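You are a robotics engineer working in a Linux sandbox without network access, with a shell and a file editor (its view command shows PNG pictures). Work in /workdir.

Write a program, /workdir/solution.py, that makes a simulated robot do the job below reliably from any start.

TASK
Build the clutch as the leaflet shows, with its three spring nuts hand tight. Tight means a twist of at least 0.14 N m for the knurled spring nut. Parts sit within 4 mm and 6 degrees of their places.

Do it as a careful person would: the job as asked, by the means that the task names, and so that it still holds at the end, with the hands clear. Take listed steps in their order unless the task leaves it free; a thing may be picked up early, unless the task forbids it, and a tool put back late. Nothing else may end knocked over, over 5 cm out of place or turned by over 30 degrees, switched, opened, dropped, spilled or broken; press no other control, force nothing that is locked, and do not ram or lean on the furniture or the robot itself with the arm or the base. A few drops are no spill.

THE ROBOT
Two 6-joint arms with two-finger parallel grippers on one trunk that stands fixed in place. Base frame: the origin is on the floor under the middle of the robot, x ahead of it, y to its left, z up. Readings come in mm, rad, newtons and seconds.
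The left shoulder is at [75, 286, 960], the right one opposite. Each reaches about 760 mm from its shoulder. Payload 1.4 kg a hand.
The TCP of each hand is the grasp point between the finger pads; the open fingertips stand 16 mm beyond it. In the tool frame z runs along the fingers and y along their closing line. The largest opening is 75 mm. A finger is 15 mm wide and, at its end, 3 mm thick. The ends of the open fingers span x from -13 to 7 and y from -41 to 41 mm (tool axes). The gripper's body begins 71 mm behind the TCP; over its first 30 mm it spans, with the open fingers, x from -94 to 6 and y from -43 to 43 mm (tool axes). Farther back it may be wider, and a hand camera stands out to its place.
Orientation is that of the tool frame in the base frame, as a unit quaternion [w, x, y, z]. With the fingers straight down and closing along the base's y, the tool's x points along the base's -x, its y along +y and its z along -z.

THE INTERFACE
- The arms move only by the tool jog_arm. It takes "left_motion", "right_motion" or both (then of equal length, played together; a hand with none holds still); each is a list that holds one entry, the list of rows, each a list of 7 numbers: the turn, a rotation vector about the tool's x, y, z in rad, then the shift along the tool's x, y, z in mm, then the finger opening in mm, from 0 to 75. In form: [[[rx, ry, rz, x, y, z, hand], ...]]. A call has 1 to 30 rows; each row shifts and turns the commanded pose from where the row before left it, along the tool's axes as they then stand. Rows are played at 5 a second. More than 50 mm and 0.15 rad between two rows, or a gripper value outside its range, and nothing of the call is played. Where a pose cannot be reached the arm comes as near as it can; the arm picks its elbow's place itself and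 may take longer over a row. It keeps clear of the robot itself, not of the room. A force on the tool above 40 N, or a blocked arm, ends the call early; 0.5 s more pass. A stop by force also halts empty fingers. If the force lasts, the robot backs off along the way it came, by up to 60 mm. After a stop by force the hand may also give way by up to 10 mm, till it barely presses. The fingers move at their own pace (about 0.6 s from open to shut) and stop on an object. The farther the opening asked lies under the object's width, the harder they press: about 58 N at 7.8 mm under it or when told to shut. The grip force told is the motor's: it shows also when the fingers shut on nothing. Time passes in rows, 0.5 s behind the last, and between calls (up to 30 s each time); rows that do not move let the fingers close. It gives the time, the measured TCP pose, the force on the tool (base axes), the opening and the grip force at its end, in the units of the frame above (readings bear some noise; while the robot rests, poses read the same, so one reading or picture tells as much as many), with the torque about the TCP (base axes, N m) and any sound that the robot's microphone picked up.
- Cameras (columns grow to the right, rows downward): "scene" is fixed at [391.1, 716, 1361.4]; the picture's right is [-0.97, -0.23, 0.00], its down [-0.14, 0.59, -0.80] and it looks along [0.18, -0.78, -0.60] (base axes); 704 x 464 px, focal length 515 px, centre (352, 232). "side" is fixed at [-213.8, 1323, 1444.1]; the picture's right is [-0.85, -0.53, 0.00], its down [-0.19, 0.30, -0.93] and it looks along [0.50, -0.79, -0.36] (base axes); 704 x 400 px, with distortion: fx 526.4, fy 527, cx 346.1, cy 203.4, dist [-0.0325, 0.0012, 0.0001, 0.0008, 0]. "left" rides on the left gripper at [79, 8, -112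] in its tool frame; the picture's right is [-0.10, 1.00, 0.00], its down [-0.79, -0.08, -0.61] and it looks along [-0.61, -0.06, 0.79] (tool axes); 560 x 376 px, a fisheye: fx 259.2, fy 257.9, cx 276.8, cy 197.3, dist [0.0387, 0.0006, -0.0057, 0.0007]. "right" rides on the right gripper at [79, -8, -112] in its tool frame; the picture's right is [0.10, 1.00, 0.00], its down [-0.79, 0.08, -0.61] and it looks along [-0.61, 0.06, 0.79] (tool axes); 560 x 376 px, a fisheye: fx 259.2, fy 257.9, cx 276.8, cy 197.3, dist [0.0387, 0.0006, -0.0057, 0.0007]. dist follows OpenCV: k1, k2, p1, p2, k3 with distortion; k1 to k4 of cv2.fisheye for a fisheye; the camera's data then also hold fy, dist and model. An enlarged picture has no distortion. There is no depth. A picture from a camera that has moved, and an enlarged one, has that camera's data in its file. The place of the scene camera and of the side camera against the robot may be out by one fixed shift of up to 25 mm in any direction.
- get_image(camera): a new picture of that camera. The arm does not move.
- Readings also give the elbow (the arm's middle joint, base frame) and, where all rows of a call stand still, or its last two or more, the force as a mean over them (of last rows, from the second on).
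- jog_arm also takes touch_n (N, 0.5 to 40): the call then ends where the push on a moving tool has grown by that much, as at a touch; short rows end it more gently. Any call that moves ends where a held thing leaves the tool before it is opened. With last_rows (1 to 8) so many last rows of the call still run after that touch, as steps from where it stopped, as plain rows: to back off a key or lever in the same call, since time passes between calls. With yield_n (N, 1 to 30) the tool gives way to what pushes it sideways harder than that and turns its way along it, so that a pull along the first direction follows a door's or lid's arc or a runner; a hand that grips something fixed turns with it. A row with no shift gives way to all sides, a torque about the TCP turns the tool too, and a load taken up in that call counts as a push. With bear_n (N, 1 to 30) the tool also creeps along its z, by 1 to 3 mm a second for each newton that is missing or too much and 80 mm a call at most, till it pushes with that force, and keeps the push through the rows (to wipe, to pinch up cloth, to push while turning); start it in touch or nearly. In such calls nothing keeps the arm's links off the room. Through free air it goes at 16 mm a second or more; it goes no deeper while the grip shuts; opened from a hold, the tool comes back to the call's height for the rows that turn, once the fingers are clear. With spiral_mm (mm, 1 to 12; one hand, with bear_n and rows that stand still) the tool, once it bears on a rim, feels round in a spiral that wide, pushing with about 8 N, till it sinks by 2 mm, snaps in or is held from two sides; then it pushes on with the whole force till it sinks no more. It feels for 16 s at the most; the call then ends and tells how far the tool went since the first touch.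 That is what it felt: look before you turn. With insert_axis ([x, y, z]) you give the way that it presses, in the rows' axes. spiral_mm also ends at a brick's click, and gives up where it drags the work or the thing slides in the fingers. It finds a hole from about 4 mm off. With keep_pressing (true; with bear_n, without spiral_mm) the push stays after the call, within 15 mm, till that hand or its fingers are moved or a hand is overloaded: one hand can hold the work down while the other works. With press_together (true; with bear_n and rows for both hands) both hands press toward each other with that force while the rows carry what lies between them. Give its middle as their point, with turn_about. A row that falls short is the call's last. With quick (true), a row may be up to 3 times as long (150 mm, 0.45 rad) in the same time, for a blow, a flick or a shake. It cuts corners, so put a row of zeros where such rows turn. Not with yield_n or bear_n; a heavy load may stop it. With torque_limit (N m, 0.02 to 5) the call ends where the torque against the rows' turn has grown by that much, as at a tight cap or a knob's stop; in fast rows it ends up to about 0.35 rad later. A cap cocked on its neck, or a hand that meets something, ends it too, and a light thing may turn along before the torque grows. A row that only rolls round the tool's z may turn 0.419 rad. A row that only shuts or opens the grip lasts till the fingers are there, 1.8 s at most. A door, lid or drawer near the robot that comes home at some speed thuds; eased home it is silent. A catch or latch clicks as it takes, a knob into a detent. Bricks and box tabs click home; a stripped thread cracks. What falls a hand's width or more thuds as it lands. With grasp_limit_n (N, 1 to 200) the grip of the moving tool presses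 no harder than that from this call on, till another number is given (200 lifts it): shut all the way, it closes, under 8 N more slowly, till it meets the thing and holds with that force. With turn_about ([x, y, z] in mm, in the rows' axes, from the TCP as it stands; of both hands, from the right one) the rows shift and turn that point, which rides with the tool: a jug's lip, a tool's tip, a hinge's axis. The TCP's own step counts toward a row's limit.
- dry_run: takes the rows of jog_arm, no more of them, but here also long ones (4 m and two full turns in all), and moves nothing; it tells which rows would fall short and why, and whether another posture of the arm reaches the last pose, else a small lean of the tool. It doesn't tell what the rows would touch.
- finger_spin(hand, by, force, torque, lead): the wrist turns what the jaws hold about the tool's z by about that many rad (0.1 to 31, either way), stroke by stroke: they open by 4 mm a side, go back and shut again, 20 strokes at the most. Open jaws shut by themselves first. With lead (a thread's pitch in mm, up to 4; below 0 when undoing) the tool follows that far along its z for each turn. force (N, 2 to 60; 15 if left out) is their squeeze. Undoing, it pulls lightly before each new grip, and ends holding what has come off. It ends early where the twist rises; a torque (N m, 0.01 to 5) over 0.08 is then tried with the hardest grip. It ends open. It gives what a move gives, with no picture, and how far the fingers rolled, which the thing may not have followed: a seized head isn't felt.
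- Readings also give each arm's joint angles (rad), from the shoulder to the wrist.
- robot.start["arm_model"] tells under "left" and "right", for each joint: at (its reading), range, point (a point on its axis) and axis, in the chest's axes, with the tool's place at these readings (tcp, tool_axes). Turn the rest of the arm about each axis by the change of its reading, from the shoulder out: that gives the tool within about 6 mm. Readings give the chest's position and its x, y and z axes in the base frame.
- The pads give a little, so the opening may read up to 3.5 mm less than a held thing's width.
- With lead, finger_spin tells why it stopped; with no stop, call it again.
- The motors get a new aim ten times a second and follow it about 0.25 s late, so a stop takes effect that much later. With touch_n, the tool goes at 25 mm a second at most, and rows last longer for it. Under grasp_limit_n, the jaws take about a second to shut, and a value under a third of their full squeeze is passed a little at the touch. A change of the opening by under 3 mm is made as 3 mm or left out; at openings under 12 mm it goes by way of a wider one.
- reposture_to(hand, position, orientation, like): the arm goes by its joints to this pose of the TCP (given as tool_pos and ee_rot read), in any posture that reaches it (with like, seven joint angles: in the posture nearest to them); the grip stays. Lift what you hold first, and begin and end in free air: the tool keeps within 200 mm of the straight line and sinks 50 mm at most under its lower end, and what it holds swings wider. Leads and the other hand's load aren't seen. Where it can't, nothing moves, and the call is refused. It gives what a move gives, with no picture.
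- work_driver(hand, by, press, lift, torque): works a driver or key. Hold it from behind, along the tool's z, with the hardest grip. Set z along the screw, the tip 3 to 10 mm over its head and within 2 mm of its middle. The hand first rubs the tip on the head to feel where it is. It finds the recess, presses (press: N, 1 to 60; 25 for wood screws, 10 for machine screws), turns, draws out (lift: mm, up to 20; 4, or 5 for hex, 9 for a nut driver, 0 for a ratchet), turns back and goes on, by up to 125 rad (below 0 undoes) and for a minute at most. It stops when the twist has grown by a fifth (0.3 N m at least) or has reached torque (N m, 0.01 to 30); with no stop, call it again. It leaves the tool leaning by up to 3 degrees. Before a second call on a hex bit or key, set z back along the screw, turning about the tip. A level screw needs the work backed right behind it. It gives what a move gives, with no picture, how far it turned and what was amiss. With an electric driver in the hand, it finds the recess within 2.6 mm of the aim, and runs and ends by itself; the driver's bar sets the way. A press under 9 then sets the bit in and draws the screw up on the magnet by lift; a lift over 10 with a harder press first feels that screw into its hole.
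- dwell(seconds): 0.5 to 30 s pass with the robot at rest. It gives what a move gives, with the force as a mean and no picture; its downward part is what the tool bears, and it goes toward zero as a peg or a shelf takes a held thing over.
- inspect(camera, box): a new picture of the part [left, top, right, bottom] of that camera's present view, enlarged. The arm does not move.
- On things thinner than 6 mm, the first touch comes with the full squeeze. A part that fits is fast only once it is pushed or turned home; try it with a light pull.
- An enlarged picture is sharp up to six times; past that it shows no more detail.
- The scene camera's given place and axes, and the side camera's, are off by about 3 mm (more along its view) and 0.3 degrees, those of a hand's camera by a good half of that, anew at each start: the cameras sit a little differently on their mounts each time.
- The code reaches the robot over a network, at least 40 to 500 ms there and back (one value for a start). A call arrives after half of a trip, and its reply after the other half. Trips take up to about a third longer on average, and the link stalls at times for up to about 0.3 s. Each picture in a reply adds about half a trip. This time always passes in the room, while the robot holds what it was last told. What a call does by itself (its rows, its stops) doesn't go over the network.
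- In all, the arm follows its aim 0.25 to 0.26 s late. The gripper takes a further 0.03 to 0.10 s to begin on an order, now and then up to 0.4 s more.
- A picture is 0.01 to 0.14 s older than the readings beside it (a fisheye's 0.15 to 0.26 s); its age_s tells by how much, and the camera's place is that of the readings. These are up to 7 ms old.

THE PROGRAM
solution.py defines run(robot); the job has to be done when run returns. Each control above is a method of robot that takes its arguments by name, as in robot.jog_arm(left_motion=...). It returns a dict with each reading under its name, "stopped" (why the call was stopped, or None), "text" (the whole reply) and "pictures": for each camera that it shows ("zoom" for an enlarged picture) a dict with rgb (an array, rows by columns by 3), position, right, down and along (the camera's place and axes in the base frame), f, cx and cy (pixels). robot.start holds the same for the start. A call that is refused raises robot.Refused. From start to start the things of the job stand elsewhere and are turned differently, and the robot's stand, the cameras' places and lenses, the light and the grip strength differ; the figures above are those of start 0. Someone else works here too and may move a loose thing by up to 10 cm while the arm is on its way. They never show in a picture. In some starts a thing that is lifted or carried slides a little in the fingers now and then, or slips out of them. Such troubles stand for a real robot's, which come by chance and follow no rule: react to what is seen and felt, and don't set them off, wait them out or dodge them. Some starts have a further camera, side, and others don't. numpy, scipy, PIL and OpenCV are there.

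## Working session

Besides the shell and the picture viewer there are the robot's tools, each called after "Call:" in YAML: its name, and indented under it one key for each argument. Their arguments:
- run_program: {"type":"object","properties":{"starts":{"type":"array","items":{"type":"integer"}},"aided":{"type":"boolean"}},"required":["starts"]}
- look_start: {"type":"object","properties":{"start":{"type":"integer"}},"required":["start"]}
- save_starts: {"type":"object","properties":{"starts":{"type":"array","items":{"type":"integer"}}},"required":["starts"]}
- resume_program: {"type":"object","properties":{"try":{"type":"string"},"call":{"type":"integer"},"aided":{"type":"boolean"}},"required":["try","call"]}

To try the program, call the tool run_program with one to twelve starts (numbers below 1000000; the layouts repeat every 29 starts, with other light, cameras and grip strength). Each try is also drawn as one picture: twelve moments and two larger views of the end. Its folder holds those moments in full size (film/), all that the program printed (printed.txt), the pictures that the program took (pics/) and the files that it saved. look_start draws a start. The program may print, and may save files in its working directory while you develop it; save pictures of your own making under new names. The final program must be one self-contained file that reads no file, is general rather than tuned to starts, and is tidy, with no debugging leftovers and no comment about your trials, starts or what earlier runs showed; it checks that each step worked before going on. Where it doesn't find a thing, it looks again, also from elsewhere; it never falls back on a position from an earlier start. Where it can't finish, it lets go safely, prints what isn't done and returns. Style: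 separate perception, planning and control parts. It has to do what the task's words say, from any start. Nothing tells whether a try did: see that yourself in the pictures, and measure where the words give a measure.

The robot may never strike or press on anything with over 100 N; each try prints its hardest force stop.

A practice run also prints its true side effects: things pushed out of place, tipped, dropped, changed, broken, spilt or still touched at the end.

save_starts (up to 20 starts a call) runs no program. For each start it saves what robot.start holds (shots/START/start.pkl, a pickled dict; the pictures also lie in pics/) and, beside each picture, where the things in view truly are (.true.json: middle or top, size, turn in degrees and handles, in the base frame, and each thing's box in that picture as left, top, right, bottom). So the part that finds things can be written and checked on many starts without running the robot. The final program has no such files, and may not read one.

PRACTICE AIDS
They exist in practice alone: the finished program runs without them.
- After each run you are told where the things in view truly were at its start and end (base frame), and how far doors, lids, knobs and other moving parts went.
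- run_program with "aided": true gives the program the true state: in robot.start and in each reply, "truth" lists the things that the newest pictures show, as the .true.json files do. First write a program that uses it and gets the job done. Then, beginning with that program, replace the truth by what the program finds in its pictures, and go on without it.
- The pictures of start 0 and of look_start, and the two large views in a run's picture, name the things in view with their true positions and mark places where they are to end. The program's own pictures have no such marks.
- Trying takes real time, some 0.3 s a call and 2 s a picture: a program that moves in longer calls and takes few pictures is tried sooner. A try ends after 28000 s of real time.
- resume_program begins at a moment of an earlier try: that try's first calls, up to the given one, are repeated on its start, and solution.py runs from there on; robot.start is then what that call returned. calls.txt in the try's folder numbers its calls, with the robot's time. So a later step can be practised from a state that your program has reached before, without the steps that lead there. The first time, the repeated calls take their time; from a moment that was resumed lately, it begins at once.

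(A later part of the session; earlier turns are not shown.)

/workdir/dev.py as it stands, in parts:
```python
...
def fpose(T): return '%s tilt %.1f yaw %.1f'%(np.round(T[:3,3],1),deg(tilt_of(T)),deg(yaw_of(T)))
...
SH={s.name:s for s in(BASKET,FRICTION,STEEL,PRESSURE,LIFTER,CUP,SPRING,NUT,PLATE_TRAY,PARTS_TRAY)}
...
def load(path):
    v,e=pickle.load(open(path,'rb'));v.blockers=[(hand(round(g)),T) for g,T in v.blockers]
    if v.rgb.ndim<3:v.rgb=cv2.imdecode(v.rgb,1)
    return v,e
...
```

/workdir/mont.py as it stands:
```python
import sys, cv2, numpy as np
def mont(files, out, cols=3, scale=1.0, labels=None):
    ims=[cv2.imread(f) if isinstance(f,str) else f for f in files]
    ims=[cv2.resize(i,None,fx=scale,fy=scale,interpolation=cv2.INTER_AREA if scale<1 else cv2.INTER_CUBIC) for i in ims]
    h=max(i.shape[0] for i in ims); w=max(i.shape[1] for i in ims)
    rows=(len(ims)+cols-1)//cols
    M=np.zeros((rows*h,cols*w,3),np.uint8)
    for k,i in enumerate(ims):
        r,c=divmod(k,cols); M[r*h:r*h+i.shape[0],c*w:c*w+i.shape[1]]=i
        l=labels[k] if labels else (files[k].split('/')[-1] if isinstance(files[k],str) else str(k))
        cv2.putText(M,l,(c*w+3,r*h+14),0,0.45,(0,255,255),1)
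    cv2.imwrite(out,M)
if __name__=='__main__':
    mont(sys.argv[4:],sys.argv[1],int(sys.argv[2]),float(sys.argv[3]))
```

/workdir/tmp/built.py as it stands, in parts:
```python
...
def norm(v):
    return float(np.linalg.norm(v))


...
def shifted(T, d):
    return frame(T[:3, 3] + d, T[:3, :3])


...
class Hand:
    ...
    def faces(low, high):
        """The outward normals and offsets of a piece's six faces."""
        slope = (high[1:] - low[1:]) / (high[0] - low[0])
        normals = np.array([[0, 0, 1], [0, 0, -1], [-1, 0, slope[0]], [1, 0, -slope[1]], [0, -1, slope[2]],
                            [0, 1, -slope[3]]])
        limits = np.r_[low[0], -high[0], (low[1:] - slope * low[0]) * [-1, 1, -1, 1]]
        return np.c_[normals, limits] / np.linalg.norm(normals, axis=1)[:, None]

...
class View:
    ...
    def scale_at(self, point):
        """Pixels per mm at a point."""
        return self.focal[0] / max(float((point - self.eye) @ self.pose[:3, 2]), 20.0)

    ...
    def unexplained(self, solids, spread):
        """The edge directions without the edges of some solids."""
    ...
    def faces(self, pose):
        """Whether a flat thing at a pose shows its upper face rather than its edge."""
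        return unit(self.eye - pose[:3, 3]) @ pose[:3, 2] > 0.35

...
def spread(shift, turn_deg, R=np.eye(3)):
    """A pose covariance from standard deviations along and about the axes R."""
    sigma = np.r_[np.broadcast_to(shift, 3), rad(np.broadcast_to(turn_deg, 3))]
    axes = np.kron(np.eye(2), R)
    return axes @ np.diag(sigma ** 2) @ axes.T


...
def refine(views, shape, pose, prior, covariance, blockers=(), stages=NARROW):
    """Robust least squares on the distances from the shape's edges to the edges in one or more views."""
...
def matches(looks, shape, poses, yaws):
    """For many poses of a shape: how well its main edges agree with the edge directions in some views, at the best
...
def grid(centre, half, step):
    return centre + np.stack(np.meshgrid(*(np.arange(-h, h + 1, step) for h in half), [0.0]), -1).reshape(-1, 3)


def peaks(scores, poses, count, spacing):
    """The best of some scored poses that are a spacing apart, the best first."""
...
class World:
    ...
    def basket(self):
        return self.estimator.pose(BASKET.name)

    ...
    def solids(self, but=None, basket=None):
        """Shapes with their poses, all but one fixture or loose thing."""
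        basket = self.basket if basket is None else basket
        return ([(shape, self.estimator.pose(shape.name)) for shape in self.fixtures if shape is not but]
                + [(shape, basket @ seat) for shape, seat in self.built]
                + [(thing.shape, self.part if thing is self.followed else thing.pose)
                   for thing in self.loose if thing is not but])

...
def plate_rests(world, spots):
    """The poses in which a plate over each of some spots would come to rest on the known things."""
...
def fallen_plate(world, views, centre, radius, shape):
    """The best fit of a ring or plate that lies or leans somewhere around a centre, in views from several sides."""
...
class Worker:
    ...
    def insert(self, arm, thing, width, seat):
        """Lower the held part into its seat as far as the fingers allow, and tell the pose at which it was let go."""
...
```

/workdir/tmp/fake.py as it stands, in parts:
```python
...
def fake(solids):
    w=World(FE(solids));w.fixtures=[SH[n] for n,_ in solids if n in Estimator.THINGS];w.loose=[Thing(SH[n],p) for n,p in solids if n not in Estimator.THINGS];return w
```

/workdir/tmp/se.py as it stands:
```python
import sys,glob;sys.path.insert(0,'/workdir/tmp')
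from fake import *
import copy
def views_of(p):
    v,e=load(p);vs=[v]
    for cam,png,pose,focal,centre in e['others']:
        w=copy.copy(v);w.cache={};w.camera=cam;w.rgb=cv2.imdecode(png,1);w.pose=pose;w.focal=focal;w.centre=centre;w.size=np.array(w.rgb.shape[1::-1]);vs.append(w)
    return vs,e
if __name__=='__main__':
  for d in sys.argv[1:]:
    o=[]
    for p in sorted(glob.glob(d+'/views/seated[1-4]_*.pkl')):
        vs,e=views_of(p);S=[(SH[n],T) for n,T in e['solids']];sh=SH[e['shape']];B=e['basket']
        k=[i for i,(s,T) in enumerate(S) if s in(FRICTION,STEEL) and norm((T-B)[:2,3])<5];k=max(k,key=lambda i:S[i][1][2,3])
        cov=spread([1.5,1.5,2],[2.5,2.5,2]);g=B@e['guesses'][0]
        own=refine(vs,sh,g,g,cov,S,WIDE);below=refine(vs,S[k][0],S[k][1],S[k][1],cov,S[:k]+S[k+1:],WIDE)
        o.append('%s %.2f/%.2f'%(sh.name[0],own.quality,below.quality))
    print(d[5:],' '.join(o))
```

Call:
run_program:
  starts: [910,911,912,913,914,915,916,917]
  aided: true

```text
start 910: the program ran to its end; ended at 922 s after 533 calls; force stops 0; side effects: none; picture: runs/031_start910/film.png
truly, at the start (base frame, mm): clutch basket middle [595.0, 13.0, 786.0], turned 7.0 degrees; friction plate middle [516.0, 196.0, 760.0], turned -89.0 degrees; steel plate middle [513.0, 346.0, 759.0], turned -89.0 degrees; friction plate middle [663.0, 349.0, 760.0], turned -89.0 degrees; steel plate middle [666.0, 199.0, 759.0], turned -89.0 degrees; friction plate middle [670.0, -190.0, 760.0], turned -90.0 degrees; clutch lifter middle [536.0, -337.0, 759.0], turned -173.0 degrees; pressure plate middle [672.0, -358.0, 770.0], turned -136.0 degrees; spring cup middle [560.0, -165.0, 760.0], turned -90.0 degrees; clutch spring middle [480.0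, -133.0, 765.0], turned -96.0 degrees; spring cup middle [532.0, -218.0, 760.0], turned -146.0 degrees; clutch spring middle [504.0, -258.0, 765.0], turned 99.0 degrees; spring cup middle [560.0, -285.0, 760.0], turned -90.0 degrees; clutch spring middle [560.0, -385.0, 765.0], turned -3.0 degrees; knurled spring nut middle [439.0, -373.0, 750.0], turned 71.0 degrees; knurled spring nut middle [478.0, -328.0, 755.0], turned 7.0 degrees
truly, at the end (base frame, mm): clutch basket middle [595.0, 13.0, 786.0], turned 7.0 degrees; friction plate middle [594.0, 13.0, 789.0], turned -128.0 degrees; steel plate middle [594.0, 12.0, 786.0], turned -161.0 degrees; friction plate middle [595.0, 13.0, 784.0], turned -173.0 degrees; steel plate middle [595.0, 12.0, 791.0], turned -149.0 degrees; friction plate middle [594.0, 13.0, 794.0], turned -39.0 degrees; clutch lifter middle [536.0, -337.0, 759.0], turned -173.0 degrees; pressure plate middle [672.0, -358.0, 770.0], turned -136.0 degrees; spring cup middle [560.0, -165.0, 760.0], turned -90.0 degrees; clutch spring middle [480.0, -133.0, 765.0], turned -96.0 degrees; spring cup middle [532.0, -218.0, 760.0], turned -146.0 degrees; clutch spring middle [504.0, -258.0, 765.0], turned 99.0 degrees; spring cup middle [560.0, -285.0, 760.0], turned -90.0 degrees; clutch spring middle [560.0, -385.0, 765.0], turned -3.0 degrees; knurled spring nut middle [439.0, -373.0, 750.0], turned 70.0 degrees; knurled spring nut middle [478.0, -328.0, 755.0], turned 7.0 degrees

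start 911: the program ran to its end; ended at 684 s after 458 calls; force stops 0; side effects: none; picture: runs/031_start911/film.png
truly, at the start (base frame, mm): clutch basket middle [584.0, -100.0, 786.0], turned -9.0 degrees; friction plate middle [453.0, 86.0, 760.0], turned -91.0 degrees; steel plate middle [455.0, 236.0, 759.0], turned -91.0 degrees; friction plate middle [605.0, 234.0, 760.0], turned -91.0 degrees; steel plate middle [603.0, 84.0, 759.0], turned -91.0 degrees; friction plate middle [620.0, -290.0, 760.0], turned -90.0 degrees; clutch lifter middle [415.0, -465.0, 759.0], turned 166.0 degrees; pressure plate middle [617.0, -458.0, 770.0], turned 33.0 degrees; spring cup middle [488.0, -273.0, 760.0], turned -161.0 degrees; clutch spring middle [406.0, -195.0, 748.0], turned -1.0 degrees; spring cup middle [510.0, -491.0, 760.0], turned -162.0 degrees; clutch spring middle [507.0, -451.0, 765.0], turned -139.0 degrees; spring cup middle [510.0, -385.0, 760.0], turned -90.0 degrees; clutch spring middle [460.0, -342.0, 765.0], turned 96.0 degrees; knurled spring nut middle [417.0, -277.0, 755.0], turned -52.0 degrees; knurled spring nut middle [430.0, -325.0, 755.0], turned -90.0 degrees
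truly, at the end (base frame, mm): clutch basket middle [584.0, -100.0, 786.0], turned -9.0 degrees; friction plate middle [583.0, -100.0, 789.0], turned 171.0 degrees; steel plate middle [584.0, -100.0, 786.0], turned -153.0 degrees; friction plate middle [585.0, -99.0, 784.0], turned 171.0 degrees; steel plate middle [583.0, -100.0, 791.0], turned -69.0 degrees; friction plate middle [584.0, -101.0, 794.0], turned -9.0 degrees; clutch lifter middle [415.0, -465.0, 759.0], turned 166.0 degrees; pressure plate middle [617.0, -458.0, 770.0], turned 33.0 degrees; spring cup middle [488.0, -273.0, 760.0], turned -161.0 degrees; clutch spring middle [406.0, -195.0, 748.0], turned -1.0 degrees; spring cup middle [510.0, -491.0, 760.0], turned -163.0 degrees; clutch spring middle [507.0, -451.0, 765.0], turned -140.0 degrees; spring cup middle [510.0, -385.0, 760.0], turned -90.0 degrees; clutch spring middle [460.0, -342.0, 765.0], turned 96.0 degrees; knurled spring nut middle [417.0, -277.0, 755.0], turned -52.0 degrees; knurled spring nut middle [430.0, -325.0, 755.0], turned -90.0 degrees

start 912: the program ran to its end; ended at 836 s after 461 calls; force stops 0; side effects: none; picture: runs/031_start912/film.png
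truly, at the start (base frame, mm): clutch basket middle [551.0, -44.0, 786.0], turned -14.0 degrees; friction plate middle [470.0, 140.0, 760.0], turned -90.0 degrees; steel plate middle [470.0, 290.0, 759.0], turned -90.0 degrees; friction plate middle [620.0, 290.0, 760.0], turned -90.0 degrees; steel plate middle [620.0, 140.0, 759.0], turned -90.0 degrees; friction plate middle [619.0, -240.0, 760.0], turned -88.0 degrees; clutch lifter middle [446.0, -399.0, 759.0], turned -72.0 degrees; pressure plate middle [624.0, -365.0, 770.0], turned -18.0 degrees; spring cup middle [430.0, -158.0, 751.0], turned -21.0 degrees; clutch spring middle [468.0, -221.0, 765.0], turned -88.0 degrees; spring cup middle [527.0, -259.0, 760.0], turned 108.0 degrees; clutch spring middle [525.0, -321.0, 765.0], turned -69.0 degrees; spring cup middle [461.0, -442.0, 760.0], turned -138.0 degrees; clutch spring middle [527.0, -423.0, 765.0], turned 49.0 degrees; knurled spring nut middle [503.0, -192.0, 755.0], turned 6.0 degrees; knurled spring nut middle [478.0, -358.0, 755.0], turned 76.0 degrees
truly, at the end (base frame, mm): clutch basket middle [551.0, -44.0, 786.0], turned -14.0 degrees; friction plate middle [550.0, -43.0, 789.0], turned -104.0 degrees; steel plate middle [552.0, -45.0, 786.0], turned 166.0 degrees; friction plate middle [552.0, -44.0, 784.0], turned 166.0 degrees; steel plate middle [552.0, -44.0, 791.0], turned -158.0 degrees; friction plate middle [551.0, -45.0, 794.0], turned -149.0 degrees; clutch lifter middle [446.0, -399.0, 759.0], turned -72.0 degrees; pressure plate middle [624.0, -365.0, 770.0], turned -18.0 degrees; spring cup middle [430.0, -158.0, 751.0], turned -21.0 degrees; clutch spring middle [468.0, -221.0, 765.0], turned -88.0 degrees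; spring cup middle [527.0, -259.0, 760.0], turned 108.0 degrees; clutch spring middle [525.0, -321.0, 765.0], turned -69.0 degrees; spring cup middle [461.0, -442.0, 760.0], turned -138.0 degrees; clutch spring middle [527.0, -423.0, 765.0], turned 49.0 degrees; knurled spring nut middle [503.0, -192.0, 755.0], turned 6.0 degrees; knurled spring nut middle [478.0, -358.0, 755.0], turned 76.0 degrees

start 913: the program ran to its end; ended at 656 s after 481 calls; force stops 0; side effects: none; picture: runs/031_start913/film.png
truly, at the start (base frame, mm): clutch basket middle [531.0, 114.0, 786.0], turned -176.0 degrees; friction plate middle [470.0, 290.0, 760.0], turned -90.0 degrees; steel plate middle [470.0, 440.0, 759.0], turned -90.0 degrees; friction plate middle [620.0, 440.0, 760.0], turned -90.0 degrees; steel plate middle [620.0, 290.0, 759.0], turned -90.0 degrees; friction plate middle [620.0, -70.0, 760.0], turned -83.0 degrees; clutch lifter middle [440.0, -170.0, 759.0], turned 56.0 degrees; pressure plate middle [652.0, -224.0, 770.0], turned -20.0 degrees; spring cup middle [476.0, -46.0, 760.0], turned 178.0 degrees; clutch spring middle [404.0, -29.0, 765.0], turned -156.0 degrees; spring cup middle [441.0, -226.0, 760.0], turned 38.0 degrees; clutch spring middle [527.0, -138.0, 765.0], turned 175.0 degrees; spring cup middle [544.0, -286.0, 760.0], turned -23.0 degrees; clutch spring middle [529.0, -103.0, 765.0], turned -84.0 degrees; knurled spring nut middle [404.0, -89.0, 755.0], turned 26.0 degrees; knurled spring nut middle [490.0, -168.0, 755.0], turned -161.0 degrees
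truly, at the end (base frame, mm): clutch basket middle [531.0, 114.0, 786.0], turned -176.0 degrees; friction plate middle [532.0, 114.0, 789.0], turned -86.0 degrees; steel plate middle [531.0, 114.0, 786.0], turned -81.0 degrees; friction plate middle [532.0, 114.0, 784.0], turned -176.0 degrees; steel plate middle [532.0, 114.0, 791.0], turned -68.0 degrees; friction plate middle [531.0, 115.0, 794.0], turned -87.0 degrees; clutch lifter middle [440.0, -170.0, 759.0], turned 56.0 degrees; pressure plate middle [652.0, -224.0, 770.0], turned -20.0 degrees; spring cup middle [476.0, -46.0, 760.0], turned 178.0 degrees; clutch spring middle [404.0, -29.0, 765.0], turned -156.0 degrees; spring cup middle [441.0, -226.0, 760.0], turned 38.0 degrees; clutch spring middle [527.0, -138.0, 765.0], turned 175.0 degrees; spring cup middle [544.0, -286.0, 760.0], turned -23.0 degrees; clutch spring middle [529.0, -103.0, 765.0], turned -84.0 degrees; knurled spring nut middle [404.0, -89.0, 755.0], turned 26.0 degrees; knurled spring nut middle [490.0, -168.0, 755.0], turned -161.0 degrees

start 914: the program ran to its end; ended at 751 s after 531 calls; force stops 0; side effects: none; picture: runs/031_start914/film.png
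truly, at the start (base frame, mm): clutch basket middle [593.0, 0.0, 786.0], turned -85.0 degrees; friction plate middle [492.0, 196.0, 760.0], turned -95.0 degrees; steel plate middle [504.0, 345.0, 759.0], turned -95.0 degrees; friction plate middle [654.0, 333.0, 760.0], turned -95.0 degrees; steel plate middle [642.0, 184.0, 759.0], turned -95.0 degrees; friction plate middle [670.0, -190.0, 760.0], turned -90.0 degrees; clutch lifter middle [454.0, -336.0, 759.0], turned -117.0 degrees; pressure plate middle [670.0, -340.0, 770.0], turned -90.0 degrees; spring cup middle [465.0, -127.0, 760.0], turned 35.0 degrees; clutch spring middle [493.0, -167.0, 765.0], turned -3.0 degrees; spring cup middle [560.0, -225.0, 760.0], turned -90.0 degrees; clutch spring middle [512.0, -301.0, 765.0], turned -96.0 degrees; spring cup middle [514.0, -206.0, 760.0], turned -38.0 degrees; clutch spring middle [589.0, -367.0, 765.0], turned 35.0 degrees; knurled spring nut middle [441.0, -260.0, 751.0], turned -81.0 degrees; knurled spring nut middle [460.0, -213.0, 755.0], turned -79.0 degrees
truly, at the end (base frame, mm): clutch basket middle [593.0, 0.0, 786.0], turned -85.0 degrees; friction plate middle [593.0, 0.0, 789.0], turned -130.0 degrees; steel plate middle [595.0, -1.0, 786.0], turned -172.0 degrees; friction plate middle [594.0, 0.0, 784.0], turned -131.0 degrees; steel plate middle [594.0, -1.0, 791.0], turned -121.0 degrees; friction plate middle [593.0, 0.0, 794.0], turned -40.0 degrees; clutch lifter middle [454.0, -336.0, 759.0], turned -117.0 degrees; pressure plate middle [670.0, -340.0, 770.0], turned -90.0 degrees; spring cup middle [465.0, -127.0, 760.0], turned 35.0 degrees; clutch spring middle [493.0, -167.0, 765.0], turned -3.0 degrees; spring cup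 middle [560.0, -225.0, 760.0], turned -90.0 degrees; clutch spring middle [512.0, -301.0, 765.0], turned -96.0 degrees; spring cup middle [514.0, -206.0, 760.0], turned -38.0 degrees; clutch spring middle [589.0, -367.0, 765.0], turned 35.0 degrees; knurled spring nut middle [441.0, -260.0, 751.0], turned -81.0 degrees; knurled spring nut middle [460.0, -213.0, 755.0], turned -79.0 degrees

start 915: the program ran to its end; ended at 782 s after 559 calls; force stops 0; side effects: none; picture: runs/031_start915/film.png
truly, at the start (base frame, mm): clutch basket middle [529.0, 7.0, 786.0], turned 8.0 degrees; friction plate middle [470.0, 190.0, 760.0], turned -90.0 degrees; steel plate middle [470.0, 340.0, 759.0], turned -90.0 degrees; friction plate middle [620.0, 340.0, 760.0], turned -90.0 degrees; steel plate middle [620.0, 190.0, 759.0], turned -90.0 degrees; friction plate middle [620.0, -190.0, 760.0], turned -90.0 degrees; clutch lifter middle [528.0, -382.0, 759.0], turned -110.0 degrees; pressure plate middle [657.0, -396.0, 762.0], turned -148.0 degrees; spring cup middle [420.0, -127.0, 760.0], turned -26.0 degrees; clutch spring middle [414.0, -187.0, 765.0], turned -156.0 degrees; spring cup middle [402.0, -326.0, 760.0], turned 66.0 degrees; clutch spring middle [420.0, -376.0, 765.0], turned 178.0 degrees; spring cup middle [546.0, -306.0, 760.0], turned 150.0 degrees; clutch spring middle [513.0, -202.0, 765.0], turned -160.0 degrees; knurled spring nut middle [498.0, -111.0, 751.0], turned 16.0 degrees; knurled spring nut middle [407.0, -232.0, 755.0], turned 24.0 degrees
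truly, at the end (base frame, mm): clutch basket middle [529.0, 7.0, 786.0], turned 8.0 degrees; friction plate middle [529.0, 7.0, 789.0], turned -172.0 degrees; steel plate middle [529.0, 7.0, 786.0], turned -100.0 degrees; friction plate middle [530.0, 7.0, 784.0], turned -173.0 degrees; steel plate middle [530.0, 7.0, 791.0], turned -160.0 degrees; friction plate middle [530.0, 6.0, 794.0], turned -82.0 degrees; clutch lifter middle [528.0, -382.0, 759.0], turned -110.0 degrees; pressure plate middle [657.0, -396.0, 762.0], turned -148.0 degrees; spring cup middle [420.0, -127.0, 760.0], turned -26.0 degrees; clutch spring middle [414.0, -187.0, 765.0], turned -156.0 degrees; spring cup middle [402.0, -326.0, 760.0], turned 66.0 degrees; clutch spring middle [420.0, -376.0, 765.0], turned 178.0 degrees; spring cup middle [546.0, -306.0, 760.0], turned 150.0 degrees; clutch spring middle [513.0, -202.0, 765.0], turned -160.0 degrees; knurled spring nut middle [498.0, -111.0, 751.0], turned 16.0 degrees; knurled spring nut middle [407.0, -232.0, 755.0], turned 24.0 degrees

start 916: the program ran to its end; ended at 839 s after 513 calls; force stops 0; side effects: none; picture: runs/031_start916/film.png
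truly, at the start (base frame, mm): clutch basket middle [624.0, 0.0, 786.0], turned -94.0 degrees; friction plate middle [520.0, 190.0, 760.0], turned -90.0 degrees; steel plate middle [520.0, 340.0, 759.0], turned -90.0 degrees; friction plate middle [670.0, 340.0, 760.0], turned -90.0 degrees; steel plate middle [670.0, 190.0, 759.0], turned -90.0 degrees; friction plate middle [670.0, -190.0, 760.0], turned -90.0 degrees; clutch lifter middle [569.0, -396.0, 759.0], turned 164.0 degrees; pressure plate middle [670.0, -340.0, 770.0], turned -90.0 degrees; spring cup middle [560.0, -165.0, 760.0], turned -90.0 degrees; clutch spring middle [451.0, -148.0, 765.0], turned -122.0 degrees; spring cup middle [502.0, -312.0, 760.0], turned 78.0 degrees; clutch spring middle [489.0, -219.0, 765.0], turned -143.0 degrees; spring cup middle [565.0, -317.0, 760.0], turned 6.0 degrees; clutch spring middle [502.0, -357.0, 765.0], turned 139.0 degrees; knurled spring nut middle [536.0, -111.0, 749.0], turned 179.0 degrees; knurled spring nut middle [464.0, -353.0, 755.0], turned -82.0 degrees
truly, at the end (base frame, mm): clutch basket middle [624.0, 0.0, 786.0], turned -94.0 degrees; friction plate middle [623.0, 0.0, 784.0], turned -139.0 degrees; steel plate middle [624.0, 1.0, 786.0], turned 147.0 degrees; friction plate middle [624.0, 0.0, 794.0], turned 175.0 degrees; steel plate middle [623.0, 0.0, 791.0], turned -167.0 degrees; friction plate middle [623.0, -1.0, 789.0], turned -95.0 degrees; clutch lifter middle [569.0, -396.0, 759.0], turned 164.0 degrees; pressure plate middle [670.0, -340.0, 770.0], turned -90.0 degrees; spring cup middle [560.0, -165.0, 760.0], turned -90.0 degrees; clutch spring middle [451.0, -148.0, 765.0], turned -122.0 degrees; spring cup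 middle [502.0, -312.0, 760.0], turned 78.0 degrees; clutch spring middle [489.0, -219.0, 765.0], turned -143.0 degrees; spring cup middle [565.0, -317.0, 760.0], turned 6.0 degrees; clutch spring middle [502.0, -357.0, 765.0], turned 139.0 degrees; knurled spring nut middle [536.0, -111.0, 749.0], turned 179.0 degrees; knurled spring nut middle [464.0, -353.0, 755.0], turned -82.0 degrees

start 917: the program ran to its end; ended at 580 s after 445 calls; force stops 0; side effects: none; picture: runs/031_start917/film.png
truly, at the start (base frame, mm): clutch basket middle [539.0, -56.0, 786.0], turned -95.0 degrees; friction plate middle [399.0, 148.0, 760.0], turned -95.0 degrees; steel plate middle [411.0, 298.0, 759.0], turned -95.0 degrees; friction plate middle [561.0, 285.0, 760.0], turned -95.0 degrees; steel plate middle [549.0, 136.0, 759.0], turned -95.0 degrees; friction plate middle [570.0, -240.0, 760.0], turned -90.0 degrees; clutch lifter middle [363.0, -369.0, 759.0], turned 71.0 degrees; pressure plate middle [571.0, -404.0, 770.0], turned 32.0 degrees; spring cup middle [376.0, -141.0, 751.0], turned 2.0 degrees; clutch spring middle [450.0, -175.0, 765.0], turned -128.0 degrees; spring cup middle [461.0, -336.0, 760.0], turned -161.0 degrees; clutch spring middle [420.0, -275.0, 765.0], turned -90.0 degrees; spring cup middle [442.0, -381.0, 760.0], turned -68.0 degrees; clutch spring middle [420.0, -335.0, 765.0], turned -90.0 degrees; knurled spring nut middle [340.0, -284.0, 751.0], turned 1.0 degrees; knurled spring nut middle [366.0, -422.0, 755.0], turned 67.0 degrees
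truly, at the end (base frame, mm): clutch basket middle [539.0, -56.0, 786.0], turned -95.0 degrees; friction plate middle [539.0, -57.0, 789.0], turned -141.0 degrees; steel plate middle [539.0, -55.0, 786.0], turned 132.0 degrees; friction plate middle [538.0, -57.0, 784.0], turned 175.0 degrees; steel plate middle [539.0, -56.0, 791.0], turned -95.0 degrees; friction plate middle [538.0, -56.0, 794.0], turned -6.0 degrees; clutch lifter middle [363.0, -369.0, 759.0], turned 71.0 degrees; pressure plate middle [571.0, -404.0, 770.0], turned 32.0 degrees; spring cup middle [376.0, -141.0, 751.0], turned 2.0 degrees; clutch spring middle [450.0, -175.0, 765.0], turned -128.0 degrees; spring cup middle [461.0, -336.0, 760.0], turned -161.0 degrees; clutch spring middle [420.0, -275.0, 765.0], turned -90.0 degrees; spring cup middle [442.0, -381.0, 760.0], turned -68.0 degrees; clutch spring middle [420.0, -335.0, 765.0], turned -90.0 degrees; knurled spring nut middle [340.0, -284.0, 751.0], turned 1.0 degrees; knurled spring nut middle [366.0, -422.0, 755.0], turned 67.0 degrees
```

```bash
cd /workdir && cp tmp/built.py solution.py; for d in runs/031_*; do echo "== ${d#runs/}"; grep "FELL\|fallen\|TROUBLE\|CRASH\|GAVE" $d/log.txt | grep -v "harness drop\|slipped out" | sed 's/\[.#.*#[0-9]*.\]//; s/ c[0-9]* / /' | sed -E 's/(FELL.*tilt [0-9]+).*/\1/' | cut -c1-100 | tr -s ' ' | tr '\n' ';'; echo; done
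```

```text
== 031_start910
 297 FELL [-68. 87. 40.] tilt 29; 473 FELL [ 4. 72. 41.] tilt 47; 473 TROUBLE the steel plate has swung round in the left hand ; 498 TROUBLE the steel plate had to be laid down ; 696 FELL [ 47. -80. 39.] tilt 38; 750 fallen friction plate 0.73 396 [635.2 -63.2 780.3] tilt 37.6 yaw 36.6;
== 031_start911
 178 FELL [-71. 67. 37.] tilt 40; 375 FELL [ 58. 126. 11.] tilt 11; 488 FELL [ 1. -78. 44.] tilt 44; 524 fallen friction plate 0.37 345 [697.6 -76.5 763.1] tilt 19.3 yaw -8.5;
== 031_start912
 308 FELL [-44. 107. 43.] tilt 24; 492 FELL [10. 75. 42.] tilt 49; 669 FELL [ 55. -168. 16.] tilt 6; 737 TROUBLE the fingers did not get around the friction plate ;
== 031_start913
 135 FELL [17. 60. 52.] tilt 45; 263 FELL [-50. 181. 22.] tilt 0; 374 FELL [-22. 161. 21.] tilt 1;
== 031_start914
 118 FELL [-32. 141. 22.] tilt 1; 303 FELL [-21. 118. 37.] tilt 26; 408 FELL [ -5. 178. 19.] tilt 0; 536 FELL [ 3. -63. 44.] tilt 46; 586 fallen friction plate 0.32 897 [713.1 -65.1 757.7] tilt 14.5 yaw 74.2;
== 031_start915
 173 FELL [-38. 124. 20.] tilt 5; 280 FELL [-19. 67. 46.] tilt 46; 326 TROUBLE the fingers did not get around the friction plate ; 451 FELL [ 14. 100. 41.] tilt 34; 565 FELL [ 7. -42. 65.] tilt 28; 617 fallen friction plate 0.41 663 [519.8 -34.1 808.9] tilt 27.3 yaw 65.7;
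== 031_start916
 114 TROUBLE the fingers did not get around the friction plate ; 162 FELL [-80. 69. 37.] tilt 37; 162 TROUBLE the friction plate has swung round in the left hand ; 187 TROUBLE the friction plate had to be laid down ; 442 FELL [ 11. -136. 16.] tilt 6; 607 FELL [-8. 81. 41.] tilt 47; 607 TROUBLE the steel plate has swung round in the left hand ; 644 TROUBLE the steel plate had to be laid down ;
== 031_start917
 226 FELL [-28. 111. 45.] tilt 23; 345 FELL [ 42. 167. 16.] tilt 7; 450 FELL [ 3. -69. 45.] tilt 46;
```

```bash
cd /workdir && python3 mont.py tmp/o.png 3 0.62 runs/031_start911/dbg/*fallen* runs/031_start914/dbg/*fallen* runs/031_start915/dbg/*fallen*; awk '$1>=488 && $1<=590' runs/031_start911/log.txt | grep "search\|rims\|identify_plate\|MOVE\|gone" | cut -c1-130
```

```text
 491 c345 search ['friction plate'] [ 548. -155.  740.]
 497 c349 #161 identify_plate 0.11 friction plate [ 620.1 -291.1  756. ] tilt 6.4 yaw 6.2
 497 c349 rims [574. -29. 789.] 0.06
 497 c350 #162 identify_plate 0.00 None None
 497 c350 rims [590. -29. 791.] 0.05
 497 c351 #163 identify_plate 0.00 None None
 497 c351 rims [ 586. -177.  785.] 0.04
 497 c351 search ['friction plate'] [586. -97. 740.]
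 524 c359 search ['friction plate'] [ 616. -272.  740.]
 534 c363 #172 identify_plate 0.12 friction plate [ 607.3 -278.2  763.5] tilt 6.3 yaw 22.0
 534 c363 rims [ 586. -174.  786.] 0.04
 534 c363 search ['friction plate'] [ 415. -133.  740.]
 539 c366 rims [ 325. -147.  740.] 0.03
 539 c367 search ['friction plate'] [ 446. -273.  740.]
 545 c369 rims [ 356. -231.  748.] 0.03
 545 c370 search ['friction plate'] [598.  73. 740.]
 559 c375 #179 identify_plate 0.17 friction plate [602.7  87.2 757.3] tilt 16.2 yaw 14.6
 559 c376 #180 identify_plate 0.18 friction plate [614.2 250.3 761.7] tilt 8.7 yaw 30.8
 559 c376 rims [508.  55. 758.] 0.03
 559 c376 search ['friction plate'] [428.  75. 740.]
 565 c379 #182 identify_plate 0.14 friction plate [457.3  77.3 751.7] tilt 4.9 yaw 9.2
 565 c379 rims [418.  37. 750.] 0.03
 565 c379 search ['friction plate'] [ 616. -442.  740.]
 572 c381 rims [ 514. -344.  767.] 0.02
 572 c381 search ['friction plate'] [ 446. -443.  740.]
 576 c383 rims [ 364. -337.  745.] 0.04
 576 c384 search ['friction plate'] [600. 243. 740.]
 581 c387 #187 identify_plate 0.15 friction plate [600.8 238.2 760.4] tilt 3.9 yaw 29.1
 581 c387 rims [522. 209. 758.] 0.02
 581 c387 search ['friction plate'] [430. 245. 740.]
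 585 c390 #189 identify_plate 0.16 friction plate [441.9 233.1 758.3] tilt 0.9 yaw 37.5
 585 c390 rims [408. 243. 753.] 0.03
 585 c390 search ['friction plate'] [ 548. -155.  740.]
 590 c393 rims [ 582. -173.  786.] 0.06
 590 c394 #192 identify_plate 0.80 friction plate [ 587.5 -172.   784.3] tilt 43.6 yaw 20.2
```

View /workdir/tmp/o.png

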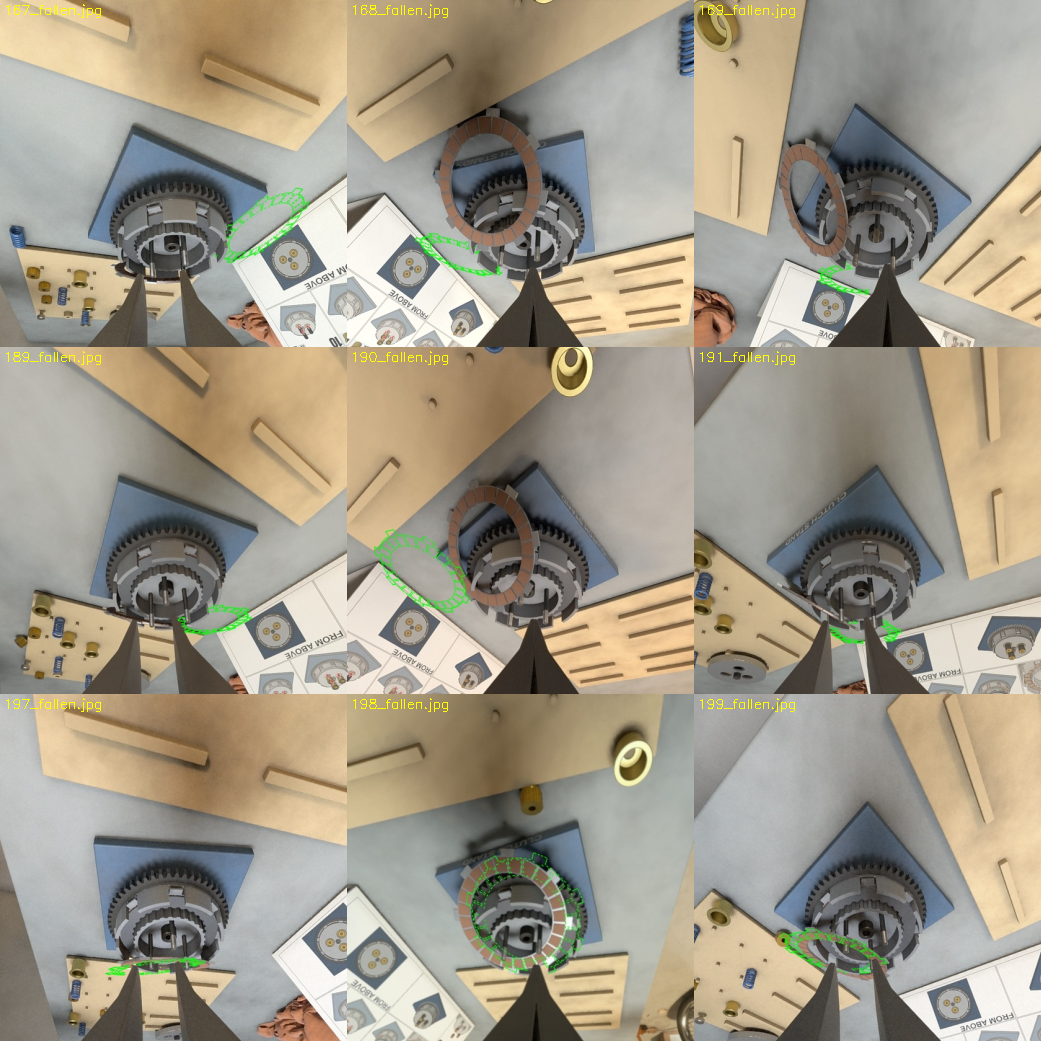

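```bash
cd /workdir && cat > tmp/fall.py <<'EOF'
import sys,glob,time;sys.path.insert(0,'/workdir/tmp')
from se import *
from j_job import *
import dev
TR={'910':(47,-80,39),'911':(1,-78,44),'914':(3,-63,44),'915':(7,-42,65)}
for run in TR:
  L=[load(p) for p in sorted(glob.glob(f'runs/031_start{run}/views/fallen*'))][:3];vs=[v for v,e in L];e=L[0][1];shape=SH[e['shape']]
  w=fake(e['solids']);c=w.basket[:3,3];solids=w.solids();true=c+TR[run]
  if sys.argv[1:]:
    rests=plate_rests(w,grid(c,(124,124),4.0));k=np.argmin(np.linalg.norm((rests[:,:3,3]-true)[:,:2],axis=1));print(run,'rest',fpose(shifted(rests[k],-c)))
    for sp in(1.5,2.5):
     for v in vs:
      sc,po=matches([(v,v.unexplained(solids,sp*v.scale_at(c)))],shape,rests,np.arange(0,shape.period,rad(7.5)));P=peaks(sc,po,40,10)
      o=[]
      for i,g in enumerate(P):
        if norm(g[:3,3]-true)<22 and len(o)<4:
          f=refine([x for x in vs if x.faces(g)],shape,g,g,spread(5,7),solids,WIDE);o.append('%d:d%.0f q%.2f'%(i,norm(g[:3,3]-true),f.quality))
      print('  ',sp,v.camera,'max %.3f'%sc.max(),o)
  else:
    t=time.time();f=fallen_plate(w,vs,c,124,shape);print(run,'%.1f'%(time.time()-t),'%.2f'%f.quality,f.count,fpose(shifted(f.pose,-c)),TR[run])
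EOF
python3 tmp/fall.py 1
```

```text
910 rest [ 48.  -80.   39.5] tilt 40.3 yaw 0.0
   1.5 left max 0.060 []
   1.5 right max 0.157 ['0:d7 q0.73', '9:d14 q0.34', '14:d5 q0.46', '21:d21 q0.34']
   1.5 left max 0.061 []
   2.5 left max 0.051 []
   2.5 right max 0.123 ['0:d7 q0.73', '12:d14 q0.34', '16:d6 q0.67', '18:d17 q0.34']
   2.5 left max 0.057 []
911 rest [  0.  -80.   45.5] tilt 38.2 yaw 0.0
   1.5 left max 0.104 []
   1.5 right max 0.100 ['11:d6 q0.74']
   1.5 right max 0.119 ['13:d16 q0.36', '24:d3 q0.74', '34:d11 q0.40']
   2.5 left max 0.098 []
   2.5 right max 0.092 ['16:d6 q0.74']
   2.5 right max 0.110 ['19:d16 q0.36', '33:d11 q0.40', '37:d3 q0.74']
914 rest [  4.  -64.   47.1] tilt 48.8 yaw 0.0
   1.5 left max 0.050 []
   1.5 right max 0.082 ['7:d3 q0.65', '12:d11 q0.39']
   1.5 left max 0.065 ['6:d13 q0.37', '33:d16 q0.32']
   2.5 left max 0.043 []
   2.5 right max 0.075 ['17:d3 q0.65', '35:d11 q0.39']
   2.5 left max 0.060 ['5:d13 q0.40', '28:d16 q0.32']
915 rest [  8.  -44.   64.8] tilt 55.4 yaw 0.0
   1.5 left max 0.051 []
   1.5 right max 0.058 ['7:d8 q0.48']
   1.5 left max 0.060 ['1:d19 q0.39', '12:d20 q0.37']
   2.5 left max 0.045 []
   2.5 right max 0.054 ['23:d8 q0.48']
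   2.5 left max 0.051 ['1:d19 q0.39', '18:d20 q0.37']
```

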